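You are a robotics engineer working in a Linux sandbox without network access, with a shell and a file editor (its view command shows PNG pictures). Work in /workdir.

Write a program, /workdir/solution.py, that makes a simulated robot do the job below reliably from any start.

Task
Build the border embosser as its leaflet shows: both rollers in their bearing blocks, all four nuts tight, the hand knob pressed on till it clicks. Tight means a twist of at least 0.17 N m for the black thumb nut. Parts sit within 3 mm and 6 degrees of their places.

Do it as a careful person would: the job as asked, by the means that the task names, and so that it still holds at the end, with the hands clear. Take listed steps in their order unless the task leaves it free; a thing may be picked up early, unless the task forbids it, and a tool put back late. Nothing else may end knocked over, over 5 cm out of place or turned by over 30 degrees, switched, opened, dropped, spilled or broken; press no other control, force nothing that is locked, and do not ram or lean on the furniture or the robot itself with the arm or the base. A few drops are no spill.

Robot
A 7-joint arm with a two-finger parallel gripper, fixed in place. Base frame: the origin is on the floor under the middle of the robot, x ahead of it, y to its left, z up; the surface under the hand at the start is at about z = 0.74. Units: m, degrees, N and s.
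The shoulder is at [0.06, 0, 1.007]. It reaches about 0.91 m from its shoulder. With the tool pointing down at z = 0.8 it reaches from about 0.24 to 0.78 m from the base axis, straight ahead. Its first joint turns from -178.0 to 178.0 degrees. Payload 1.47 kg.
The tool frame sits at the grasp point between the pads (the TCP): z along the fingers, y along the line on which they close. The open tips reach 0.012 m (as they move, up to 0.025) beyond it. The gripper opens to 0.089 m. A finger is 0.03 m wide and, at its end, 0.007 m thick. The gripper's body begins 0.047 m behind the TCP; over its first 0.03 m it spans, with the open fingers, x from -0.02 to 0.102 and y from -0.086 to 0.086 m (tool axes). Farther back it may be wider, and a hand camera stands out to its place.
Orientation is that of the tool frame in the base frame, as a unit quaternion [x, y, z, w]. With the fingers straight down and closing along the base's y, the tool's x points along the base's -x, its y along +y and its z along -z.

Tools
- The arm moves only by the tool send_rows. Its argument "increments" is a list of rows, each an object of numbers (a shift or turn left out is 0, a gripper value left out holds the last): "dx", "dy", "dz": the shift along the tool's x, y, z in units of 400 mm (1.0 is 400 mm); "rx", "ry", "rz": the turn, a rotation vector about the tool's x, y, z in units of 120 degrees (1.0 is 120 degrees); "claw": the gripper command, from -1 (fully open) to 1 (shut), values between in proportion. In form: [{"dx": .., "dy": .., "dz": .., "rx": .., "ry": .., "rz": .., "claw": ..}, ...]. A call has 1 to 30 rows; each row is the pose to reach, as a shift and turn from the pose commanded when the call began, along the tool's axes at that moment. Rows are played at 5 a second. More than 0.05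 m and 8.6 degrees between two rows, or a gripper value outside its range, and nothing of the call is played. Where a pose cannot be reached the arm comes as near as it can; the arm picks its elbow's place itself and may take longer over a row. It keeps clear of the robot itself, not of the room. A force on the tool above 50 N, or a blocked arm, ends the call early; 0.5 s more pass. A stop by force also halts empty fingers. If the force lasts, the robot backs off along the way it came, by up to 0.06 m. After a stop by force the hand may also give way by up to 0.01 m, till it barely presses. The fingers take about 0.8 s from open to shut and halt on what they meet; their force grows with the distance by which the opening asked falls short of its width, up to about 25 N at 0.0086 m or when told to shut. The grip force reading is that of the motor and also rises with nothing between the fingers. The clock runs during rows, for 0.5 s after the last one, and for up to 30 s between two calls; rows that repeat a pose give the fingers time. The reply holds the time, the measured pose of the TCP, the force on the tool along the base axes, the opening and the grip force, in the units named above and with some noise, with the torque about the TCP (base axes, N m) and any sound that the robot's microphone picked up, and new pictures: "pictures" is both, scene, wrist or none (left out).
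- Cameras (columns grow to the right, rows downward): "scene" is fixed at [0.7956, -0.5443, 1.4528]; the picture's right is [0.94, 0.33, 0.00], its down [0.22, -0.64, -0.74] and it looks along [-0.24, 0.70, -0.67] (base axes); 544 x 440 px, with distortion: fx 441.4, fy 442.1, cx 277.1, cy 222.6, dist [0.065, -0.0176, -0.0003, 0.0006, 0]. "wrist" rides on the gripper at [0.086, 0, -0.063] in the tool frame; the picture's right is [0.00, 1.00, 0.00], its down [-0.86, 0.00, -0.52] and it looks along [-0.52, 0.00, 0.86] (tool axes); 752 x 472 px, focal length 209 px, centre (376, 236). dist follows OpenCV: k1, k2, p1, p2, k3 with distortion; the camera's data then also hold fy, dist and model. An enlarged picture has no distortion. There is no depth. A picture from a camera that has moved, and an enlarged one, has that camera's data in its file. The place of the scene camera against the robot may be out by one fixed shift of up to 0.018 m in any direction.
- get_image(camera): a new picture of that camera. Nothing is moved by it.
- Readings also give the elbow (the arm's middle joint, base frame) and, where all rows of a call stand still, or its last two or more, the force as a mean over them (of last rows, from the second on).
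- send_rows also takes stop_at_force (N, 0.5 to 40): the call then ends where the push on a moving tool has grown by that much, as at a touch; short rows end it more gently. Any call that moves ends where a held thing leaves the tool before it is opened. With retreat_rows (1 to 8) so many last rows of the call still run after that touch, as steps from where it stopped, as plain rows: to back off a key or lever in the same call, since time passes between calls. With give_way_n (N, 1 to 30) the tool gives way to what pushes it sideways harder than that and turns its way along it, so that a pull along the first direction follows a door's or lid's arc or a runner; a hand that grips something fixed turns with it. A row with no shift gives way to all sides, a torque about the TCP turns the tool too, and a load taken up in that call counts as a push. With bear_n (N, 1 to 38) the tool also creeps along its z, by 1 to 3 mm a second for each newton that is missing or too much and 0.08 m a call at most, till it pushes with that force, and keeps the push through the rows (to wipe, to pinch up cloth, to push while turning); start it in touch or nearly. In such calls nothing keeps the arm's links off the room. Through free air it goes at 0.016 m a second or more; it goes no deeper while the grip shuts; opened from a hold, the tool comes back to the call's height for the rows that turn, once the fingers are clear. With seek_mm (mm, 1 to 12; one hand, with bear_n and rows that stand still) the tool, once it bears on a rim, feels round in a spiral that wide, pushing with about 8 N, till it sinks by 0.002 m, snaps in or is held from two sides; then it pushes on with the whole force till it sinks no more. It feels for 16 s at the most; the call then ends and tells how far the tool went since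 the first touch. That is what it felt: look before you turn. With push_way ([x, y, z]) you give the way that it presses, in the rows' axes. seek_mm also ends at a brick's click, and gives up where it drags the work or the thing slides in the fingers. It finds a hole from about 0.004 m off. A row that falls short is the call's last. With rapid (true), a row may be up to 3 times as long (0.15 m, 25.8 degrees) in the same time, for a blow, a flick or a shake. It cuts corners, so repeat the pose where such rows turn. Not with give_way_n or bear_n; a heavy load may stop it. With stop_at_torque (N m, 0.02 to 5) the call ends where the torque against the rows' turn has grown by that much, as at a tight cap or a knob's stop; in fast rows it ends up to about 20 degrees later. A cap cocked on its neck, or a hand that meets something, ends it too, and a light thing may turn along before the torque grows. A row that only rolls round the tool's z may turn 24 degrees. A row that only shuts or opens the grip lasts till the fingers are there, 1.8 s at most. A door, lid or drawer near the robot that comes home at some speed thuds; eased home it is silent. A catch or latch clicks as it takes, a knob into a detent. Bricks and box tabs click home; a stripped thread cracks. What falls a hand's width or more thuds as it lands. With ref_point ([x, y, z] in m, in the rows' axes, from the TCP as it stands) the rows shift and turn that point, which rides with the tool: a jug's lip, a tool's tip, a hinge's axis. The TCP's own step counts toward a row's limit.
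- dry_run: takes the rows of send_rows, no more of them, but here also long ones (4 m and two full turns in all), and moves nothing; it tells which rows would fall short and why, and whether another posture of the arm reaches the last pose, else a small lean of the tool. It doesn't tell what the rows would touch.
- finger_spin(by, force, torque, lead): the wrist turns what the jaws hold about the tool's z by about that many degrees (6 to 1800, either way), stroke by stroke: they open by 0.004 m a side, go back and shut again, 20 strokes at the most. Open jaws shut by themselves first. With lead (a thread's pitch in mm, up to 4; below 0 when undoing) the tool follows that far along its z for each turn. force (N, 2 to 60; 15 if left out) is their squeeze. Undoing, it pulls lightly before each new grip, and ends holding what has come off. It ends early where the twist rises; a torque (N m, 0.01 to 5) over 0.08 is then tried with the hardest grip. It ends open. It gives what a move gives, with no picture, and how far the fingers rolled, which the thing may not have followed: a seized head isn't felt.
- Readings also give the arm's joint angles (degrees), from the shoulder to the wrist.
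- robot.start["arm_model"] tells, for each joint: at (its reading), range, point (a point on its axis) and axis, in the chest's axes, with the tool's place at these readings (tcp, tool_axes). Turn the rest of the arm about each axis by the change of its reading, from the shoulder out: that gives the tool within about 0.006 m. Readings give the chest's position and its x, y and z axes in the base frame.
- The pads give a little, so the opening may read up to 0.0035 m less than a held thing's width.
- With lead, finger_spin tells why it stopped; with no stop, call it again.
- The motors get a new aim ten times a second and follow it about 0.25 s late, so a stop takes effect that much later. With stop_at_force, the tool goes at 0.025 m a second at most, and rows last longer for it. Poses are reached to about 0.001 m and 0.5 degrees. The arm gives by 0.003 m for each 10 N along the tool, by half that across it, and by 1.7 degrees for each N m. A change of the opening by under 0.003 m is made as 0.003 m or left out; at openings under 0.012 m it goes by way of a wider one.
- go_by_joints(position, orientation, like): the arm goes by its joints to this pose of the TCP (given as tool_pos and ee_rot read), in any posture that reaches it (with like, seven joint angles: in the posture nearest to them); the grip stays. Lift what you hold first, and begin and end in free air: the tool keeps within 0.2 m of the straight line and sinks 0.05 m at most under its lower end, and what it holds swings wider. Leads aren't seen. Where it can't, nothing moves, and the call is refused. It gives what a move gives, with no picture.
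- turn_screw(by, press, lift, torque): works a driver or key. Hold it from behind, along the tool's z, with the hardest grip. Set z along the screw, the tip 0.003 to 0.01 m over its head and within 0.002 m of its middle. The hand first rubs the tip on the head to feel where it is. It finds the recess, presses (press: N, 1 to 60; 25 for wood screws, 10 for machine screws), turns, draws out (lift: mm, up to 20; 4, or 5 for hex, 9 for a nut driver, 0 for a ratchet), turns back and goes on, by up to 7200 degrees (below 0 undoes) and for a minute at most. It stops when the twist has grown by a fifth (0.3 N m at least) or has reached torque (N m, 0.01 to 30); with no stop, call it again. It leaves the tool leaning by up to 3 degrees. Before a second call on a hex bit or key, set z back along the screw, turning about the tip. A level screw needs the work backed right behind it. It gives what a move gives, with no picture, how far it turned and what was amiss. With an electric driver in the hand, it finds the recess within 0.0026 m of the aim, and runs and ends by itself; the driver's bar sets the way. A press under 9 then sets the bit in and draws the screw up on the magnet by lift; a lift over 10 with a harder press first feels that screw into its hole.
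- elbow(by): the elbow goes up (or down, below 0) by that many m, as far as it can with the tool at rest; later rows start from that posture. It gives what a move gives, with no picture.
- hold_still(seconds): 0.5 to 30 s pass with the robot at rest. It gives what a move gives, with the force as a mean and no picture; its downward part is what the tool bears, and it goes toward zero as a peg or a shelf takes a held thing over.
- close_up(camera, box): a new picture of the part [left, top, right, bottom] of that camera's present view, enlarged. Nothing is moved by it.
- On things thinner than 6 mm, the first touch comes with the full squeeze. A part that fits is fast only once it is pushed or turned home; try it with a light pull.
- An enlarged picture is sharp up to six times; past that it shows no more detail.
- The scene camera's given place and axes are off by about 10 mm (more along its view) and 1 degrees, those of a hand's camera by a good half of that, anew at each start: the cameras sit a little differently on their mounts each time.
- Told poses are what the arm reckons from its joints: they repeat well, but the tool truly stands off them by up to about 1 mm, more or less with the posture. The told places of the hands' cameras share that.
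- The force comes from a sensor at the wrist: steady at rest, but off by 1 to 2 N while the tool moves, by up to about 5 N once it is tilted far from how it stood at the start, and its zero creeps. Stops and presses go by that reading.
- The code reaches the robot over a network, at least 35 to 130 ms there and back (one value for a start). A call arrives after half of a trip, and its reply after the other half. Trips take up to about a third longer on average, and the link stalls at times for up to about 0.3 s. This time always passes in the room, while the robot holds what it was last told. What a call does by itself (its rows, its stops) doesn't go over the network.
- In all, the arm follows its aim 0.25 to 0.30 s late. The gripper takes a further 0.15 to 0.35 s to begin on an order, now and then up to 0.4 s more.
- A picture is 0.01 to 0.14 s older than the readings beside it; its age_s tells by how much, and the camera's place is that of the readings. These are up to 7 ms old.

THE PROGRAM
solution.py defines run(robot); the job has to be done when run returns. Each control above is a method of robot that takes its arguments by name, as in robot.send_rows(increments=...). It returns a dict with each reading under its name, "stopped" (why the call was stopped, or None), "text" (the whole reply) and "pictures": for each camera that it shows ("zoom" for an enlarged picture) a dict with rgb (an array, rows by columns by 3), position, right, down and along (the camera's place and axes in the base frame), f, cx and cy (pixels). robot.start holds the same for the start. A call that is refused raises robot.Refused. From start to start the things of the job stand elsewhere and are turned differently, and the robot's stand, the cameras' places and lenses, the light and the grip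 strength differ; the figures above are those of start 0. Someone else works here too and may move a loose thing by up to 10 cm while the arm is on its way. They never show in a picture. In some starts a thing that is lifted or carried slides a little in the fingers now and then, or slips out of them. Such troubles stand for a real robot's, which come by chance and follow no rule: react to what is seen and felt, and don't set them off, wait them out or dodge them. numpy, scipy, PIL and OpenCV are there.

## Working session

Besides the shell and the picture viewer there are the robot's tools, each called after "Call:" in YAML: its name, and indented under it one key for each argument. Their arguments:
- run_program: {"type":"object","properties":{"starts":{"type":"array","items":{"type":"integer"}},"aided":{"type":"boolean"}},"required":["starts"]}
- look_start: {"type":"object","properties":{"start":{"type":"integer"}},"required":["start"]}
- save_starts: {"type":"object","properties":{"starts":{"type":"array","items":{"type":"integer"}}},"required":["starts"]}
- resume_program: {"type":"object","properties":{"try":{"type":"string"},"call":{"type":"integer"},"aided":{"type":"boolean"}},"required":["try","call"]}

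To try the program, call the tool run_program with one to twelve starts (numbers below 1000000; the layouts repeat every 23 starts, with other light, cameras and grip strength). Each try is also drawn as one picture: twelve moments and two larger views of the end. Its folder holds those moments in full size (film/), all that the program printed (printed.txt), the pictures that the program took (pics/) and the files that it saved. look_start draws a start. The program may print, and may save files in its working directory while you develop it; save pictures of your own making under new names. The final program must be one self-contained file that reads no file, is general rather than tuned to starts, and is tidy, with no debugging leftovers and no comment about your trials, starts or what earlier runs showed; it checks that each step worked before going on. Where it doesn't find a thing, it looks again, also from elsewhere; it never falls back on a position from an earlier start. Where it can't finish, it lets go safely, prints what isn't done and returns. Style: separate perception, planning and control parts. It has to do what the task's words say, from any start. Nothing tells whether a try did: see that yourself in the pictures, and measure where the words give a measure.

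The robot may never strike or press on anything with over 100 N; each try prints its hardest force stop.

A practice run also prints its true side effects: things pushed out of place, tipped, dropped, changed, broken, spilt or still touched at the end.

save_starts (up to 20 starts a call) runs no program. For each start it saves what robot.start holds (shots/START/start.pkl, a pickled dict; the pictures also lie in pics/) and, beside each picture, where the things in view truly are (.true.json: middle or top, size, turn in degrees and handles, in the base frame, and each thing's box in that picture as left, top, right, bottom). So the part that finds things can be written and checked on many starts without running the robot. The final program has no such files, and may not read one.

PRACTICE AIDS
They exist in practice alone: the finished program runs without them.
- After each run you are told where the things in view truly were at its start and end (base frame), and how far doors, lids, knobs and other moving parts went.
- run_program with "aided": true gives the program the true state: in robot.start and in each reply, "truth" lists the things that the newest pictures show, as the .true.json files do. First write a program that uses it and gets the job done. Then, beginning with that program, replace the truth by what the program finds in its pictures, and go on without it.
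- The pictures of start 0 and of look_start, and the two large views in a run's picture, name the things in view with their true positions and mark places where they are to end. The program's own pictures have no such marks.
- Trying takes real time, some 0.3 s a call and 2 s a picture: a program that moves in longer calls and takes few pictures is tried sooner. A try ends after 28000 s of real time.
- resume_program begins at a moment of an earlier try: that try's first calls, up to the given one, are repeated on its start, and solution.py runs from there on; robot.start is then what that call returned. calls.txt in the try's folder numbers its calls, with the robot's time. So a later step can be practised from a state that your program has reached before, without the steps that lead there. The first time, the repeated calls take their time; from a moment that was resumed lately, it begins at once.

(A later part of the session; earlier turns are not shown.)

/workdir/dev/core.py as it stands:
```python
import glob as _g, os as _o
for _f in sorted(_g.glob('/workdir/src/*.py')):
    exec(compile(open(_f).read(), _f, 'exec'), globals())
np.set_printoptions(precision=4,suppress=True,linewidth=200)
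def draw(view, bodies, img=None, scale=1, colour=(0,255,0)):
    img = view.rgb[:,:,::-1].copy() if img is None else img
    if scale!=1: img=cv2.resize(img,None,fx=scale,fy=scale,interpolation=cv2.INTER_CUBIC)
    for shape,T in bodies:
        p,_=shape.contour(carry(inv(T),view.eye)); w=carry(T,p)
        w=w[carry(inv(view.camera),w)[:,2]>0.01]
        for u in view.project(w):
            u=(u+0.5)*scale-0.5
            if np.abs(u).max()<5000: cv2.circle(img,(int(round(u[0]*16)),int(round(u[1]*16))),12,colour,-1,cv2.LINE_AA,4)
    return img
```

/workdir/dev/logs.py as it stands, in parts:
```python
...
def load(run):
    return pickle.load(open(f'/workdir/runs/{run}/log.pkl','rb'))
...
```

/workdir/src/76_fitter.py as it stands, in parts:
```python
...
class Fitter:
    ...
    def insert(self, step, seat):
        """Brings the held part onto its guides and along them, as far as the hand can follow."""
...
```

```bash
cd /workdir; cat src/74_scout.py; head -70 runs/030_start36/trace.txt | cut -c1-220
```

```text
# ======================================================================================
# Control, part 3: going to look
# ======================================================================================
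class Scout:
    KINDS = list(dict.fromkeys(step.kind for step in STEPS))
    DEPTH_ERRORS = np.arange(-30, 31, 15) * MM  # by so much things may seem nearer till the camera is calibrated

    def __init__(self, pilot):
        self.pilot, self.arm, self.eyes, self.kinematics = pilot, pilot.arm, pilot.eyes, pilot.kinematics
        self.rng = np.random.default_rng(0)

    @property
    def bench(self):
        return self.pilot.bench

    @property
    def around_base(self):
        """A level frame at the base, with its x pointing away from the robot."""
        return shift(self.bench.base[:3, 3]) @ turn(Z, self.kinematics.bearing(self.bench.base))

    def survey(self):
        """Finds the base, the leaflet and all loose parts, and learns how the camera sits on the hand."""
        bench = self.pilot.bench = Bench(self.find_base())
        leaflet_views = self.look_at_leaflet()
        bench.leaflet = find_leaflet(leaflet_views, bench.table_level)
        tiles = [view for x in (-0.36, -0.12, 0.12, 0.36) for view in self.look_along_mat(x)]
        self.calibrate(tiles)
        for view in leaflet_views + tiles:
            self.eyes.mounting.correct(view)
        bench.leaflet = find_leaflet(leaflet_views, bench.table_level)
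        bench.take_stock([part for kind in self.KINDS for part in self.spot(tiles, kind, range(kind.usual_rests))])
        bench.mat = find_mat(tiles, bench.base[:3, 3], bench.mat_level, bench.bodies())
        if bench.mat is not None:
            bench.fixed = find_rests(tiles, bench.mat, bench.mat_level + REST_HEIGHT * MM, bench.bodies())
        for kind in self.KINDS:
            self.search(kind, bench.base[:3, 3])

    def find_base(self):
        level, start = TABLE_ABOUT + MAT_THICKNESS * MM, self.arm.pose
        high = shift(0, 0, max(0.0, level + 0.36 - start[2, 3])) @ start
        for swivel in (0, 30, 60, -30, -60):
            self.arm.glide(turn(Z, swivel) @ high, 0.04)
            view = self.eyes.wide()
            guesses = [T for rise in self.DEPTH_ERRORS[::2]
                       for _, T in propose(view, BASE, [0], level + rise, within_reach, 2, 4 * MM)]
            if guesses:
                base = best_fit([view], BASE, guesses, (), 8 * MM, (15 * MM, (2, 2, 5)))
                if base.belief > LIKELY:
                    return shift(*base.pose[:2, 3], level + PLATE_THICKNESS * MM) @ turn(Z, heading(base.pose[:3, 0]))
        raise GiveUp('the base of the embosser is nowhere to be seen')

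    def look_at_leaflet(self):
        """Two wide pictures, side by side, of what stands behind the base."""
        around = self.around_base
        first, second = (viewpoint(self.eyes.mounting.told, carry(around, (-0.06, s * 0.06, 0.46)),
                                   heading(-around[:3, 0]), 45) for s in SIDES)
        self.arm.go_by_joints(first, self.kinematics.solve(first))
        views = [self.eyes.wide()]
        self.pilot.travel(second)
        return views + [self.eyes.wide()]

    def look_along_mat(self, x):
        base = self.bench.base
        if not self.pilot.go_to_see(carry(base, (x, -0.15, 0.36)), heading(-base[:3, 1])):
            return []
        return [self.eyes.close(carry(base, [(x, -0.29, 0), (x, 0.25, 0)]), 0)]

    def calibrate(self, tiles):
        """Looks at the base from four sides and feels how high it is."""
        bench, mounting = self.bench, self.eyes.mounting
        views = [view for view in tiles if view.inside(view.project(carry(bench.base, BASE.shape.corners))).all()]
        for roll, slant in ((105, 12), (35, 31), (-35, 12), (-105, 31)):
            facing = self.kinematics.bearing(bench.base) + 180 + roll
            eye = carry(bench.base, (0, -0.01, 0.04)) + carry(turn(Z, facing) @ turn(Y, 4 - slant), 0.25 * Z)
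            self.pilot.travel(viewpoint(mounting.told, eye, facing, 31 - slant))
            views.append(self.eyes.close(carry(bench.base, BASE.shape.corners), 14))
        fits = [max((self.base_in(view, 0.06, 8, rise) for rise in self.DEPTH_ERRORS), key=lambda fit: fit.support)
                for view in views]
        self.fit_mounting(views, fits, bench.base[2, 3], np.inf)
        fits = [self.base_in(mounting.correct(view), 0.01, 0) for view in views]
        self.fit_mounting(views, fits, self.feel_post() - POST_TOP * MM, 4 * MM)

    def fit_mounting(self, views, fits, height, within):
        """Fits the camera's mounting to those views that show the base well and within that far of where it stands."""
        sightings = [(view, fit) for view, fit in zip(views, fits)
                     if fit.support > LIKELY and gap(fit.pose, self.bench.base)[0] < within]
        if len(sightings) < 4:
            raise Setback('too few looks at the base agree')
        self.bench.base = self.eyes.mounting.calibrate(*zip(*sightings), height)

    def base_in(self, view, within, swivel, rise=0.0, others=()):
        """The base's fit in the view, about that much higher than it was, so far aside and turned by up to swivel."""
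        built = self.bench.built
        T = scan(view, built, shift(rise * Z) @ self.bench.base, within, swivel)
        for reach in (5 * MM, 1.5 * MM):
            fit = fit_shape([view], built, T, reach, others, (15 * MM, (1.5, 1.5, 5)))
            T = fit.pose
        return fit

    def feel_post(self):
        """The height of a post's top, from a light touch with the shut fingers."""
        top = carry(self.bench.base, np.array([-POST_X, -POST_Y, POST_TOP]) * MM)
        touch = tool_pose(top, self.kinematics.bearing(shift(top)) + 180) @ shift(0, 3.5 * MM, -fingertip_reach(0))
        self.pilot.travel(shift_mm(0, 0, 20) @ touch, 0)
        if self.arm.probe(shift_mm(0, 0, -20) @ touch, 2, 2 * MM):
            raise Setback('the fingers missed the post')
        self.arm.glide(shift_mm(0, 0, 2) @ self.arm.pose)
        self.arm.probe(shift_mm(0, 0, -8) @ self.arm.pose, 1.5, 0.7 * MM)
        return self.arm.pose[2, 3] - fingertip_reach(0)

    def spot(self, views, kind, rests):
        """The parts of the kind that may show in the views, on the mat or the table."""
        bench = self.bench
        others = [part.body for part in bench.assembly]
        parts = find_parts(views, kind, bench.wanted(kind), rests, bench.mat_level - MM, bench.on_table, others)
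        return [part for part in parts if bench.on_table(part.middle[None])[0]]

    def search(self, kind, near):
        """Looks for missing parts of the kind, however they lie: first around near, then farther and farther off."""
        bench = self.bench
        first = np.r_[near[:2], bench.mat_level]
        places = carry(bench.base, lattice((-0.48, -0.2, 0), (0.48, 0.16, 0), 0.24))
        places[:, 2] = bench.mat_level
        for place in [first, *sorted(places, key=lambda place: np.linalg.norm(place - first))]:
            if not bench.lacks(kind):
                return
            eyes = place + carry(turn(Z, heading(place)), [(-0.03, s * 0.08, 0.27) for s in SIDES])
            views = self.look_from(eyes, place + lattice((-0.15, -0.15, 0), (0.15, 0.15, 0), 1))
            found = self.spot(views, kind, range(len(kind.rests)))
            if np.linalg.norm(place - bench.base[:3, 3]) < 0.15:
                found += self.search_assembly(kind)
            bench.take_stock(found)

    def search_assembly(self, kind):
        """The parts of the kind that may lie on the base or lean against it, as seen from four sides."""
        points, views = carry(self.bench.base, lattice((-0.1, -0.09, 0), (0.1, 0.06, 0.13), 1)), []
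        for outward, aside, lean in ((-0.09, 0.09, 25), (0.09, 0.06, 5)):
            views += self.look_from(carry(self.around_base, [(outward, s * aside, 0.3) for s in SIDES]), points, lean)
        return find_strays(views, kind, self.bench.assembly, self.rng) if views else []

    def look_from(self, eyes, points, lean=25):
        """Enlarged pictures of the points, from those of the eyes that the camera gets near."""
        return [self.eyes.close(points, 0) for eye in eyes if self.pilot.go_to_see(eye, lean=lean)]

    def look_again(self, part):
        """The part as a close picture from here shows it, or None if it is not there any more.

        One picture tells little about a small tilt, so a part that has lain level is rather taken to do so still.
        """
        kind, others = part.kind, self.bench.bodies(without=part)
        view = self.eyes.close(carry(part.pose, kind.shape.corners), 22)
        if view.unscreened(part.points, others).mean() < 0.4:
            return part
        seen = best_fit([view], kind, [part.pose], others, slack=(3 * MM, 6))
        if seen.belief < CERTAIN:
            seen = max(seen, examine([view], kind, part.pose, view.eye, others), key=lambda p: p.belief)
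        seen = likeliest_turn([view], seen, others)
        seen.pose = kind.nearest(kind.levelled(seen.pose, (2.5 if kind.lies_level(part.pose) else 1.5) * MM), part.pose)
        self.bench.lift_onto_floor(seen)
        return seen if seen.belief > LIKELY else None

    def look_at_base(self, close_view, in_front):
        """Brings the base's pose up to date, with a wide look if it has been moved. Returns its picture."""
        bench = self.bench
        view = self.eyes.close(carry(bench.base, BASE.shape.corners))
        level = shift(bench.base[:3, 3]) @ turn(Z, heading(bench.base[:3, 0]))
        fit = fit_shape([view, close_view], bench.built, level, 3 * MM, in_front, ((4 * MM, 4 * MM, MM), (0.3, 0.3, 3)))
        if fit.support < LIKELY + 0.05:
            view = self.eyes.close(carry(bench.base, lattice((-0.2, -0.2, 0), (0.2, 0.16, 0), 1)))
            fit = max(fit, self.base_in(view, 0.12, 40, others=in_front), key=lambda fit: fit.support)
        if fit.support < LIKELY - 0.05:
            raise Setback('the base is not where it was')
        bench.base = fit.pose
        return view

    def look_into_hand(self):
        """Brings the poses of the held part and of the base up to date, from the same pictures."""
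        load, tool = self.pilot.load, self.arm.pose
        view = self.eyes.close(carry(load.pose, load.kind.shape.corners), 20)
        seen = best_fit([view], load.kind, [load.pose], (), 3 * MM, (2.5 * MM, 3))
        if seen.belief < CERTAIN:
            slides = [shift(tool[:3, :3] @ (x * MM, 0, z * MM)) @ turn(tool[:3, 1], angle, load.middle) @ load.pose
                      for x, z, angle in itertools.product((-5, 0, 5), (0, 5), (-10, 0, 10))]
            seen = max(seen, best_fit([view], load.kind, slides, (), 4 * MM, (5 * MM, 8)), key=lambda p: p.belief)
        if seen.belief > DOUBTFUL + 0.1:
            self.pilot.held.pose = inv(tool) @ load.kind.nearest(seen.pose, load.pose)
        self.look_at_base(view, [self.pilot.load.body])

    def go_over_seat(self, step):
        """Takes the camera to where it has the step's seat in plain view."""
        place = self.bench.seat_place(step)
        aside = self.bench.base[:3, :3] @ (0.06 * np.sign(step.seat[0, 3]), -0.05, 0)
        if not self.pilot.go_to_see(np.r_[place[:2], self.bench.base[2, 3] + 0.27] + aside):
            raise Setback('the camera cannot get over the base')

    def look_at_seat(self, step):
        """The step's part as it sits on its seat or on the way there, or None if it does not show there."""
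        corners = carry(step.seat, step.kind.shape.corners)
        view = self.eyes.close(carry(self.bench.base, np.vstack([corners, corners - 15 * MM * step.way])), 20)
        views = [view, self.look_at_base(view, [(step.kind.shape, self.bench.base @ step.seat)])]
        base, others = self.bench.base, self.bench.bodies()
        slack = (np.where(step.way != 0, 3 * MM, 0.8 * MM), 2)
        seen = best_fit(views, step.kind, [base @ step.seat], others, 2.5 * MM, slack)
        if seen.belief < CERTAIN:
            starts = [base @ shift(-back * step.way) @ step.seat for back in np.arange(4 * MM, step.entry + MM, 4 * MM)]
            seen = max(seen, best_fit(views, step.kind, starts, others, 2.5 * MM, slack), key=lambda p: p.belief)
        return seen if seen.belief > LIKELY - 0.1 else None
  26     54       stop: stopped in row 12: the force on the tool changed by as much as was asked; the commanded pose now lies on the r | heard None F [-0.3 -0.1  0.3] w 0.0
  28     57       stop: stopped in row 6: the force on the tool changed by as much as was asked; the commanded pose now lies on the ro | heard None F [-0.1  0.   0.2] w 0.0
  28     57 post top 0.8642413601349979 [-0.1  0.   0.2] mount [0.9 2.2 9.1] [-0.3 -0.4  0.1]
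  28     57    stock: turned gold roller 0.62 -> 0.72 3
  28     57    stock: turned hand knob 0.74 -> 0.79 4
  28     57    stock: turned hand knob 0.74 -> 0.79 4
  28     57    stock: turned hand knob 0.74 -> 0.79 4
  28     57    stock: turned hand knob 0.74 -> 0.79 4
  28     57 survey [0.9 2.3 8.9] [-0.3 -0.4  0.1] [0.5501 0.3093 0.7602] [('space', 0.73), ('gold ', 0.72), ('black', 0.55)] 19
  28     57 STEP 0 black bearing block rss 264
  28     57    take [-390. -114.   -4.] cost 16 lean 0/0 roll 43/-7 [ 0.  0. 37.]
  30     90    look_again ('0.86', '[-1.5  0.3  1.4] [-0.  -0.  -0.1]')
  34     97    held w 16.1 [-0.1  0.  -0.5]
  37    101       base [ 0.1 -0.2 -0. ] [ 0.1 -0.1 -0. ] 0.81 z 760.2
  37    101    in hand [ 0.2 -0.  -0.7] [ 0.1 -0.2  0.1] [ 0.1 -0.  -0.7] 0.89
  42    110    inserted [-0.   0.6 22.9] [ 0. -0. -0.] [ 0.   0.2 -0.4] [ 44.2  28.7  -6.9 103.8   4.4  47.5  -9.7]
  47    115       base [-0.  0. -0.] [-0.1 -0.1  0.1] 0.80 z 760.2
  47    115    seat ('0.85', '[ 0.2 -0.4  0.1] [ 0.2 -0.4  0.2]')
  47    115 STEP 1 black bearing block rss 264
  47    115    take [-420.   -9.  -12.] cost 77 lean 2/20 roll -44/-109 [-4.  0. 30.]
  49    120    look_again ('0.54', '[-1.   0.4 23.3] [ -5.1 169.7  -7.2]')
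  49    120 !! take Setback no good hold on the black bearing block
  49    120 STEP 1 black bearing block rss 264
  49    120    !! nudge black bearing block
  49    120    !! nudge plan None
  49    120 !! carry_out Setback the black bearing block could not be taken as it lay
  49    120 STEP 1 black bearing block rss 264
  53    129    stock: turned black bearing block 0.69 -> 0.80 2
  53    129    stock: turned black bearing block 0.69 -> 0.80 2
  53    129    stock [('black', 0.68, [-420.0, -9.0, -13.0], 90)]
  53    129    take [-420.   -9.  -13.] cost 42 lean 0/0 roll 44/10 [26.  0. 12.]
  55    150    look_again ('0.90', '[ 1.9 -0.2 -0.7] [ 0.1 -0.   0. ]')
  59    158    held w 23.9 [-0.2  0.2 -0.9]
  59    158    lay_down [-348.  -70.   -6.]
  63    165    take [-360.  -73.   -6.] cost 104 lean 60/30 roll 101/70 [16.  0. 24.]
  65    172    look_again ('0.85', '[ 0.6  0.7 -1.1] [ 0.2 -0.  -0. ]')
  69    179    held w 78.0 [-0.4  0.4 -1.4]
  72    185       base [-0.9  0.1  0.4] [-0.   0.1  0. ] 0.83 z 760.5
  72    185    in hand [-0.8 -0.1 -1.9] [-0.4 -0.1  0.1] [-0.8  0.  -2. ] 0.90
  78    196    inserted [0.6 0.4 1.7] [-0.1  0.1  0.1] [ 0.1 -0.4 -0.2] [ 27.6  51.2 -17.8  74.6  40.3  77.3  42.2]
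  83    201       base [-0.1  0.1 -0.1] [-0.1  0.  -0. ] 0.80 z 760.4
  83    201    seat ('0.91', '[-0.2  0.1  0.1] [ 0.2 -0.5  0.1]')
  83    201 STEP 2 rubber roller rss 264
  83    201    take [261.  47.   0.] cost 17 lean 15/0 roll 58/77 [ -0.   0. -20.]
  85    204    look_again ('0.83', '[-0.  -0.3  1.1] [ 0.  -0.   0.2]')
  89    211    held w 29.6 [-0.6  0.3 -1.9]
  92    215       base [ 0.4  0.2 -0.4] [ 0.1 -0.  -0. ] 0.75 z 760.1
  92    215    in hand [-0.8  0.5  0.9] [-0.   0.3 -0.1] [-0.7  0.5  0.9] 0.80
  98    226       stop: stopped in row 3: the force on the tool changed by as much as was asked; the commanded pose now lies on the ro | heard None F [-0.2  0.5 -0.5] w 0.0296
  99    227    inserted [-0.1  0.6 -1.1] [ 0.1 -0.  -0.2] [-0.17  0.55 -0.5 ] [ 57.1  36.1 -29.3  99.5  22.4  50.4  62.9]
 104    232       base [0.2 0.1 0.2] [-0.  -0.1 -0. ] 0.80 z 760.3
 104    232    seat ('0.80', '[-0.2  0.5  1.1] [ 0.  -0.1  0.2]')
 104    232 STEP 3 feed plate rss 264
 104    232    take [ -53. -182.    0.] cost 19 lean 0/0 roll -12/-15 [  0. -28.  27.]
 106    237    look_again ('0.78', '[-0.8  0.2  0.8] [ 0.  -0.  -0.2]')
 110    244    held w 60.1 [-0.1  0.2 -0.8]
 113    247       base [ 0.6 -0.4  0.1] [ 0.  -0.1  0. ] 0.83 z 760.4
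 113    247    in hand [0.2 0.4 0.4] [ 0.2 -0.5  0.1] [-0.   0.3  0.7] 0.61
 118    256    inserted [ 0.1  0.6 -0.2] [ 0.1 -0.  -0.1] [ 0.1  0.5 -0.4] [ 55.8  20.5 -26.4 118.7  12.8  42.8 -23.6]
 123    261       base [-0.3  0.3 -0. ] [-0.   0.1 -0. ] 0.84 z 760.4
 123    261    seat ('0.81', '[-0.1  0.3  0. ] [-0.7  0.3  0. ]')
 123    261 STEP 4 white bearing block rss 264
 123    261    take [-270.   37.    1.] cost 1 lean 0/0 roll 13/-7 [ 0.  0. 44.]
 125    265    look_again ('0.87', '[-0.3 -0.1  1.3] [ 0. -0. -0.]')
 129    272    held w 16.1 [-0.1  0.4 -0.7]
 132    275       base [ 0.2 -0.1 -0.2] [ 0.1 -0.1  0. ] 0.81 z 760.3
 132    275    in hand [ 0.7 -0.1  0. ] [-0.4  0.1  0.1] [0.7 0.1 0. ] 0.86
 139    287    inserted [-0.3  0.   0.8] [0.1 0.1 0.2] [-0.7  2.6  2.4] [ 57.5  29.8 -22.2 102.6  14.3  50.5 -16.7]
 144    291       base [-0.1 -0.2  0.2] [-0.   0.1  0. ] 0.78 z 760.5
 144    291    seat ('0.87', '[0.4 0.  1.6] [0.2 0.1 0.2]')
```

View /workdir/runs/030_start36/film.png

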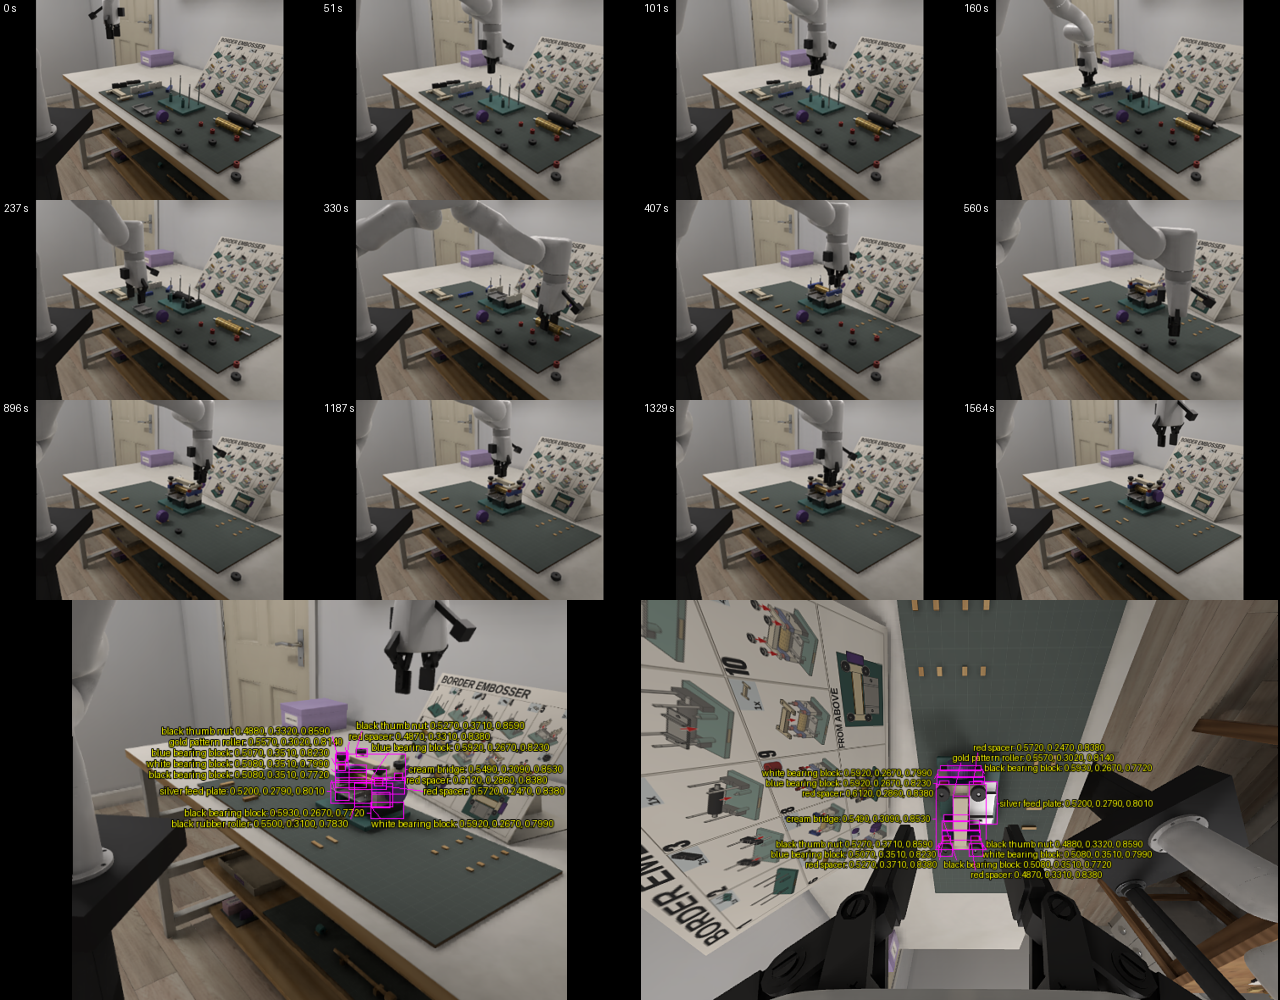

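```bash
cd /workdir; cat runs/030_start35/printed.txt | tail; cat runs/030_start36/printed.txt | tail; sed -n '455,470p' runs/030_start35/calls.txt | cut -c1-260; ls runs/030_start35/pics | tail -30 | tr '\n' ' '
```

```text
Setback: the thumb nut has not come down to the bridge.
The embosser is built: four nuts are tight and the knob has clicked.
Setback: no good hold on the black bearing block.
Setback: the black bearing block could not be taken as it lay.
The embosser is built: four nuts are tight and the knob has clicked.
455 1266.4 s close_up
456 1266.6 s close_up
457 1271.9 s send_rows
458 1273.4 s send_rows
459 1292.7 s finger_spin
460 1298.2 s send_rows
461 1318.3 s finger_spin
462 1320.0 s send_rows
463 1358.0 s finger_spin
464 1359.3 s send_rows
465 1359.5 s close_up
466 1359.9 s close_up
467 1362.1 s elbow
468 1368.5 s send_rows
469 1369.5 s send_rows
470 1369.7 s close_up
494_zoom.json 494_zoom.png 495_zoom.json 495_zoom.png 507_zoom.json 507_zoom.png 508_zoom.json 508_zoom.png 518_zoom.json 518_zoom.png 519_zoom.json 519_zoom.png 524_zoom.json 524_zoom.png 525_zoom.json 525_zoom.png 537_zoom.json 537_zoom.png 538_zoom.json 538_zoom.png 553_zoom.json 553_zoom.png 559_zoom.json 559_zoom.png 560_zoom.json 560_zoom.png 573_zoom.json 573_zoom.png 574_zoom.json 574_zoom.png 
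```

```bash
cd /workdir; cat dev/logs.py | head -40; python3 - <<'P'
import sys; sys.path.insert(0,'dev')
import pickle
L=pickle.load(open('runs/030_start35/log.pkl','rb'))
print(type(L),len(L))
for i in range(456,500):
    e=L[i]
    if isinstance(e,dict):
        print(i,{k:(v if k!='text' else v[:500]) for k,v in e.items() if k in('name','text')})
    else:
        n=e[0]
        if 'spin' in str(n):
            print(i,n,e[1], str(e[2].get('text'))[:900] if isinstance(e[2],dict) else '')
P
```

```text
import pickle, cv2, numpy as np
from core import *
def load(run):
    return pickle.load(open(f'/workdir/runs/{run}/log.pkl','rb'))
def pic(log,i,cam=None):
    ps=log[i][2]['pictures']; p=ps[cam] if cam else next(iter(ps.values()))
    return {**p,'rgb':cv2.imdecode(p['rgb'],1)}
def reading(log,i):
    while 'tool_pos' not in log[i][2]: i-=1
    return log[i][2]
def tool_at(log,i):
    r=reading(log,i); return pose(Rotation.from_quat(r['ee_rot']).as_matrix(),r['tool_pos'])
def view(log,i,white=None):
    r=reading(log,i); T=tool_at(log,i)
    v=View(pic(log,i,'wrist' if i==0 else None),T,[(Shape(finger_solids(r['grip_width'])+PALM_SOLIDS[:1],spacing=50),T)])
    v.white=white if white is not None else white_point(View(pic(log,0,'wrist')))
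    return v
def tagged(log,tag): return [view(log,i) for i,e in enumerate(log) if e[2].get('tag')==tag]
def show(T): e=untwist(T); return '%s mm %s deg'%((e[:3]*1000).round(2),np.degrees(e[3:]).round(2))
<class 'list'> 520
459 finger_spin {'by': 360, 'force': 15, 'torque': 0.24, 'lead': np.float64(0.3)} time_s: 1292.7
tool_pos: [0.6083, 0.2119, 0.8889]
ee_rot: [-0.184, 0.983, 0.001, -0.001]
ft_force: [0.1, 0.7, 0.2]
mean force: [0.05, 0.77, 0.17]
moment: [-0.1, 0.0, 0.03]
grip_width: 0.0365
grip_force: 0.0
joint angles: [45.4, 29.9, -29.8, 93.8, 16.6, 60.9, 169.5]
elbow: [0.2089, 0.1141, 1.238]
chest position: [0.0, -0.0001, 1.0069]
chest axes: [[1.0, 0.0, 0.0], [0.0, 1.0, 0.0], [0.0, 0.0, 1.0]]
fingers rolled: 360.0
strokes: 3
461 finger_spin {'by': 360, 'force': 15, 'torque': 0.24, 'lead': np.float64(0.3)} time_s: 1318.3
tool_pos: [0.6079, 0.2119, 0.8885]
ee_rot: [-0.183, 0.983, -0.001, 0.0]
ft_force: [-0.2, 0.3, 0.5]
mean force: [-0.25, 0.5, 0.38]
moment: [-0.03, -0.04, 0.03]
grip_width: 0.0357
grip_force: 0.2
joint angles: [42.4, 28.9, -25.9, 94.2, 13.9, 60.1, 171.3]
elbow: [0.2109, 0.1071, 1.241]
chest position: [0.0, -0.0001, 1.0069]
chest axes: [[1.0, 0.0, 0.0], [0.0, 1.0, 0.0], [0.0, 0.0, 1.0]]
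fingers rolled: 360.0
strokes: 3
463 finger_spin {'by': 360, 'force': 15, 'torque': 0.24, 'lead': np.float64(0.3)} time_s: 1358.0
tool_pos: [0.608, 0.2125, 0.8859]
ee_rot: [-0.384, 0.923, -0.002, -0.001]
ft_force: [-0.5, 0.5, 0.0]
mean force: [-0.49, 0.37, 0.03]
moment: [-0.07, -0.09, 0.02]
grip_width: 0.0376
grip_force: 0.1
joint angles: [71.6, 52.7, -72.5, 91.0, 51.4, 75.6, 126.5]
elbow: [0.1839, 0.2151, 1.172]
chest position: [0.0, -0.0001, 1.0069]
chest axes: [[1.0, 0.0, 0.0], [0.0, 1.0, 0.0], [0.0, 0.0, 1.0]]
fingers rolled: 331.0
strokes: 4
stopped: the twist at the wrist rose to the torque asked for
474 finger_spin {'by': 360, 'force': 15, 'torque': 0.24, 'lead': np.float64(0.3)} time_s: 1393.8
tool_pos: [0.6079, 0.2115, 0.8882]
ee_rot: [-0.184, 0.983, -0.002, 0.001]
ft_force: [0.0, 0.4, 0.8]
mean force: [-0.25, 0.42, 0.15]
moment: [-0.04, -0.01, 0.02]
grip_width: 0.0376
grip_force: 0.1
joint angles: [45.8, 29.7, -30.2, 94.3, 16.4, 60.3, 169.6]
elbow: [0.2079, 0.1141, 1.2391]
chest position: [0.0, -0.0001, 1.0069]
chest axes: [[1.0, 0.0, 0.0], [0.0, 1.0, 0.0], [0.0, 0.0, 1.0]]
fingers rolled: 360.0
strokes: 3
476 finger_spin {'by': 360, 'force': 15, 'torque': 0.24, 'lead': np.float64(0.3)} time_s: 1419.5
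tool_pos: [0.6079, 0.2118, 0.8885]
ee_rot: [-0.182, 0.983, -0.001, 0.002]
ft_force: [-0.5, 0.6, 0.0]
mean force: [-0.54, 0.56, -0.09]
moment: [-0.07, -0.08, 0.01]
grip_width: 0.0372
grip_force: 0.1
joint angles: [42.7, 28.8, -26.1, 94.4, 14.0, 59.8, 171.4]
elbow: [0.21, 0.107, 1.241]
chest position: [0.0, -0.0001, 1.0069]
chest axes: [[1.0, 0.0, 0.0], [0.0, 1.0, 0.0], [0.0, 0.0, 1.0]]
fingers rolled: 360.0
strokes: 3
478 finger_spin {'by': 360, 'force': 15, 'torque': 0.24, 'lead': np.float64(0.3)} time_s: 1460.7
tool_pos: [0.6073, 0.2122, 0.8864]
ee_rot: [-0.241, 0.97, -0.003, -0.002]
ft_force: [-0.3, 0.2, 0.3]
mean force: [-0.16, 0.05, 0.01]
moment: [0.0, -0.05, 0.03]
grip_width: 0.0357
grip_force: 0.0
joint angles: [66.6, 43.4, -60.8, 92.2, 39.6, 68.8, 149.6]
elbow: [0.1891, 0.184, 1.202]
chest position: [0.0, -0.0001, 1.0069]
chest axes: [[1.0, 0.0, 0.0], [0.0, 1.0, 0.0], [0.0, 0.0, 1.0]]
fingers rolled: 360.0
strokes: 5
480 finger_spin {'by': 360, 'force': 15, 'torque': 0.24, 'lead': np.float64(0.046552348105293684)} time_s: 1479.0
tool_pos: [0.6079, 0.2118, 0.8878]
ee_rot: [0.996, -0.087, 0.002, -0.001]
ft_force: [-0.3, 0.8, 0.0]
mean force: [-0.28, 0.85, -0.02]
moment: [-0.1, -0.05, 0.01]
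grip_width: 0.0365
grip_force: 0.1
joint angles: [48.3, 30.5, -33.4, 94.3, 18.8, 60.6, 19.4]
elbow: [0.2062, 0.1201, 1.237]
chest position: [0.0, -0.0001, 1.0069]
chest axes: [[1.0, 0.0, 0.0], [0.0, 1.0, 0.0], [0.0, 0.0, 1.0]]
fingers rolled: 21.0
strokes: 2
stopped: the twist at the wrist rose to the torque asked for
486 finger_spin {'by': 360, 'force': 15, 'torque': 0.24, 'lead': np.float64(0.03)} time_s: 1497.9
tool_pos: [0.5228, 0.2962, 0.8883]
ee_rot: [0.963, 0.268, 0.0, -0.002]
ft_force: [-0.6, 0.8, 0.1]
mean force: [-0.59, 0.8, 0.2]
moment: [-0.12, -0.11, 0.01]
grip_width: 0.0376
grip_force: 0.1
joint angles: [53.1, 21.0, -23.0, 105.0, 10.0, 55.9, -5.4]
elbow: [0.1671, 0.1081, 1.2631]
chest position: [0.0, -0.0001, 1.0069]
chest axes: [[1.0, 0.0, 0.0], [0.0, 1.0, 0.0], [0.0, 0.0, 1.0]]
fingers rolled: 1.0
strokes: 2
stopped: the twist at the wrist rose to the torque asked for
489 finger_spin {'by': 360, 'force': 15, 'torque': 0.24, 'lead': np.float64(0.03)} time_s: 1515.9
tool_pos: [0.6475, 0.2515, 0.8883]
ee_rot: [0.998, -0.064, -0.001, -0.002]
ft_force: [-0.5, 0.2, 0.6]
mean force: [-0.41, 0.38, 0.57]
moment: [-0.02, -0.09, 0.02]
grip_width: 0.0376
grip_force: 0.1
joint angles: [41.3, 40.2, -26.4, 76.9, 18.4, 67.2, 20.4]
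elbow: [0.2439, 0.131, 1.201]
chest position: [0.0, -0.0001, 1.0069]
chest axes: [[1.0, 0.0, 0.0], [0.0, 1.0, 0.0], [0.0, 0.0, 1.0]]
fingers rolled: 21.0
strokes: 2
stopped: the twist at the wrist rose to the torque asked for
492 finger_spin {'by': 360, 'force': 15, 'torque': 0.24, 'lead': np.float64(0.03)} time_s: 1532.0
tool_pos: [0.5619, 0.3356, 0.8878]
ee_rot: [0.967, 0.254, 0.001, -0.001]
ft_force: [-1.0, 0.5, 0.5]
mean force: [-0.8, 0.56, 0.34]
moment: [-0.06, -0.15, 0.02]
grip_width: 0.0357
grip_force: 0.1
joint angles: [47.6, 30.8, -17.5, 89.6, 10.3, 60.9, -2.0]
elbow: [0.202, 0.132, 1.233]
chest position: [0.0, -0.0001, 1.0069]
chest axes: [[1.0, 0.0, 0.0], [0.0, 1.0, 0.0], [0.0, 0.0, 1.0]]
fingers rolled: 1.0
strokes: 2
stopped: the twist at the wrist rose to the torque asked for
495 finger_spin {'by': 360, 'force': 15, 'torque': 0.24, 'lead': np.float64(0.03)} time_s: 1548.7
tool_pos: [0.6082, 0.2118, 0.8876]
ee_rot: [0.987, 0.16, 0.002, -0.001]
ft_force: [-0.4, 0.5, 0.3]
mean force: [-0.32, 0.54, 0.26]
moment: [-0.07, -0.06, 0.02]
grip_width: 0.0372
grip_force: 0.1
joint angles: [37.8, 27.9, -20.2, 94.6, 11.0, 59.2, -4.3]
elbow: [0.214, 0.0959, 1.243]
chest position: [0.0, -0.0001, 1.0069]
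chest axes: [[1.0, 0.0, 0.0], [0.0, 1.0, 0.0], [0.0, 0.0, 1.0]]
fingers rolled: 1.0
strokes: 2
stopped: the twist at the wrist rose to the torque asked for
```

```bash
cd /workdir; cat src/70_arm.py src/72_pilot.py
```

```text
# ======================================================================================
# Control, part 1: the arm and its camera
# ======================================================================================
class Arm:
    """Moves the tool through poses in the base frame and keeps the latest readings."""
    ROW_KEYS, ROW_TURN, MOST_ROWS = ('dx', 'dy', 'dz', 'rx', 'ry', 'rz'), 8.0, 30
    DEAD_BAND = np.r_[[0.5 * MM] * 3, [np.radians(0.3)] * 3]

    def __init__(self, robot):
        self.robot, self.heard = robot, ''
        self.read(robot.start)

    def read(self, reply, aim=None):
        """Takes in a reply. Rows count from the commanded pose, so that is kept, and drawn towards the readings."""
        self.reply, self.stopped = reply, reply.get('stopped')
        self.pose = pose(Rotation.from_quat(reply['ee_rot']).as_matrix(), reply['tool_pos'])
        self.force = np.array(reply.get('mean force', reply['ft_force']))
        self.opening, self.joints = reply['grip_width'], np.array(reply['joint angles'])
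        self.heard += str(reply.get('heard', ''))
        if aim is None or self.stopped:
            self.aim = self.pose
        else:
            miss = untwist(inv(aim) @ self.pose)
            self.aim = aim @ twist(np.sign(miss) * np.maximum(0.3 * np.abs(miss), np.abs(miss) - self.DEAD_BAND))

    @property
    def blocked(self):
        """Whether the last move has run into something."""
        return np.linalg.norm(self.force) > 7 or any(word in str(self.stopped) for word in ('its limit', 'blocked'))

    def play(self, path, opening=None, **options):
        """Plays the poses as rows, in as many calls as it takes. False if a call was stopped."""
        claw = {} if opening is None else {'claw': float(np.clip(1 - 2 * opening / FULL_OPENING, -1, 1))}
        origin, units = self.aim, np.r_[[0.4] * 3, [np.radians(120)] * 3]
        for first in range(0, len(path), self.MOST_ROWS):
            chunk = path[first:first + self.MOST_ROWS]
            rows = [dict(zip(self.ROW_KEYS, (untwist(inv(origin) @ T) / units).tolist()), **claw) for T in chunk]
            origin = chunk[-1]
            self.read(self.robot.send_rows(increments=rows, **options), origin)
            if self.stopped:
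                return False
        return True

    def glide(self, target, step=0.015, opening=None, **options):
        return self.play(straight(self.aim, target, step, self.ROW_TURN) + [target], opening, **options)

    def settle(self, target, within=0.45 * MM):
        """Goes to a target close by as exactly as the arm can."""
        for _ in range(3):
            self.glide(target)
            distance, angle = gap(self.pose, target)
            if distance < within and angle < 0.4:
                return

    def probe(self, target, force, step=3 * MM):
        """Goes gently towards the target. False if it met something on the way."""
        return self.glide(target, step, stop_at_force=force)

    def set_fingers(self, opening):
        self.play([self.aim] * 3, opening)

    def raise_elbow(self):
        self.read(self.robot.elbow(by=0.3), self.aim)

    def spin(self, degrees, torque, lead):
        """Turns what stands between the fingers. Returns the twist at which that was stopped, or 0."""
        self.read(self.robot.finger_spin(by=degrees, force=15, torque=torque, lead=lead))
        told = re.search(r'at about ([\d.]+) N m', str(self.stopped))
        return torque if 'rose to the torque' in str(self.stopped) else float(told[1]) if told else 0.0

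    def go_by_joints(self, target, joints):
        quaternion = Rotation.from_matrix(target[:3, :3]).as_quat()
        self.read(self.robot.go_by_joints(position=target[:3, 3].tolist(), orientation=quaternion.tolist(),
                                          like=joints.tolist()))


class Eyes:
    """The wrist camera, with what is known of how it sits on the hand."""

    def __init__(self, arm):
        self.arm = arm
        self.lens = View(arm.robot.start['pictures']['wrist'])
        self.mounting = Mounting(inv(arm.pose) @ self.lens.told)
        self.white = white_point(self.lens)

    def _view(self, reply):
        hand = Shape(finger_solids(self.arm.opening) + PALM_SOLIDS[:1], spacing=50)
        view = View(next(iter(reply['pictures'].values())), self.arm.pose, [(hand, self.arm.pose)])
        view.white = self.white
        return self.mounting.correct(view)

    def wide(self):
        return self._view(self.arm.robot.get_image(camera='wrist'))

    def close(self, points, margin=8):
        """An enlarged picture that holds the points."""
        self.lens.camera = self.mounting.camera_at(self.arm.pose)
        pixels, size = self.lens.project(points), self.lens.size
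        middle, half = (pixels.min(0) + pixels.max(0)) / 2, np.ptp(pixels, axis=0) / 2 + margin
        half = size / 2 * np.clip((2 * half / size).max(), 1 / 6, 1)
        middle = np.clip(middle, half, size - half)
        box = np.round(np.r_[middle - half, middle + half]).astype(int)
        return self._view(self.arm.robot.close_up(camera='wrist', box=box.tolist()))
# ======================================================================================
# Control, part 2: moving about the bench
# ======================================================================================
class Setback(Exception):
    """Something went wrong that another try may put right. near is where to look for a part that went astray."""

    def __init__(self, message, near=None):
        super().__init__(message)
        self.near = near


class GiveUp(Exception):
    """The job cannot be finished."""


@dataclass
class Held:
    """A part in the fingers, with its pose in the tool frame."""
    grasp: Grasp
    pose: np.ndarray

    @property
    def kind(self):
        return self.grasp.kind


class Pilot:
    """Takes the hand, with what it holds, from place to place without touching anything."""
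    CLEAR_HEIGHT = TABLE_ABOUT + 0.3

    def __init__(self, robot):
        self.arm = Arm(robot)
        self.eyes, self.kinematics = Eyes(self.arm), Kinematics(robot.start)
        self.bench, self.held = None, None

    @property
    def load(self):
        """The held part as it is placed now."""
        return Part(self.held.kind, self.arm.pose @ self.held.pose)

    def check_grip(self):
        if self.held and self.arm.stopped:
            self.arm.set_fingers(0)
        if self.held and self.arm.opening < self.held.grasp.width - 4.5 * MM:
            lost, self.held = self.load, None
            raise Setback(f'the {lost.kind.name} slipped out of the fingers', lost.middle)

    def travel(self, target, opening=None):
        for attempt in range(4):
            body = hand_body(max(self.arm.opening, opening or 0))
            if self.held:
                corners = carry(self.held.pose, self.held.kind.shape.corners)
                body = np.concatenate([body, [[corners.min(0), corners.max(0)]]])
            if abs(self.arm.joints[2]) > 35:
                self.arm.raise_elbow()
            if abs(self.arm.joints[2]) > 75 or attempt == 2:
                self.unwind()
                self.check_grip()
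            route = plan_route(self.kinematics, self.bench.obstacles(), body, self.arm.aim, target)
            unhindered, blocked = self.arm.play(route, opening), self.arm.blocked
            self.check_grip()
            if blocked:
                self.rise()
                raise Setback('the hand met something on its way')
            if unhindered and np.all(np.less(gap(self.arm.pose, target), (4 * MM, 2))):
                return
        raise Setback('the arm did not get to where it was sent')

    def rise(self):
        self.arm.glide(shift(0, 0, max(0.0, self.CLEAR_HEIGHT - self.arm.pose[2, 3])) @ self.arm.pose, 0.025)

    def plain_pose(self):
        """The hand pointing down, high over the mat before the base."""
        spot = np.r_[carry(self.bench.base, (0, -0.13, 0))[:2], self.CLEAR_HEIGHT]
        return tool_pose(spot, self.kinematics.bearing(shift(spot)) + 180)

    def cross_high(self, target):
        self.rise()
        self.arm.play(self.kinematics.crossing(self.arm.aim, target, 0.04, 7.5))

    def unwind(self):
        """Tries to bring a wound-up arm back into its plain posture. It starts higher, as the hand dips on the way."""
        plain = self.plain_pose()
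        for above in (0.08, 0.16):
            self.cross_high(shift(above * Z) @ plain)
            with contextlib.suppress(self.arm.robot.Refused):
                return self.arm.go_by_joints(plain, self.kinematics.solve(plain))

    def go_to_see(self, eye, facing=None, lean=25):
        """Brings the camera to about that place, looking down. False if it cannot get near."""
        target = plan_vantage(self.kinematics, self.bench.obstacles(), self.eyes.mounting.told, eye, facing, lean)
        if target is not None:
            self.travel(target, FULL_OPENING)
        return target is not None
```

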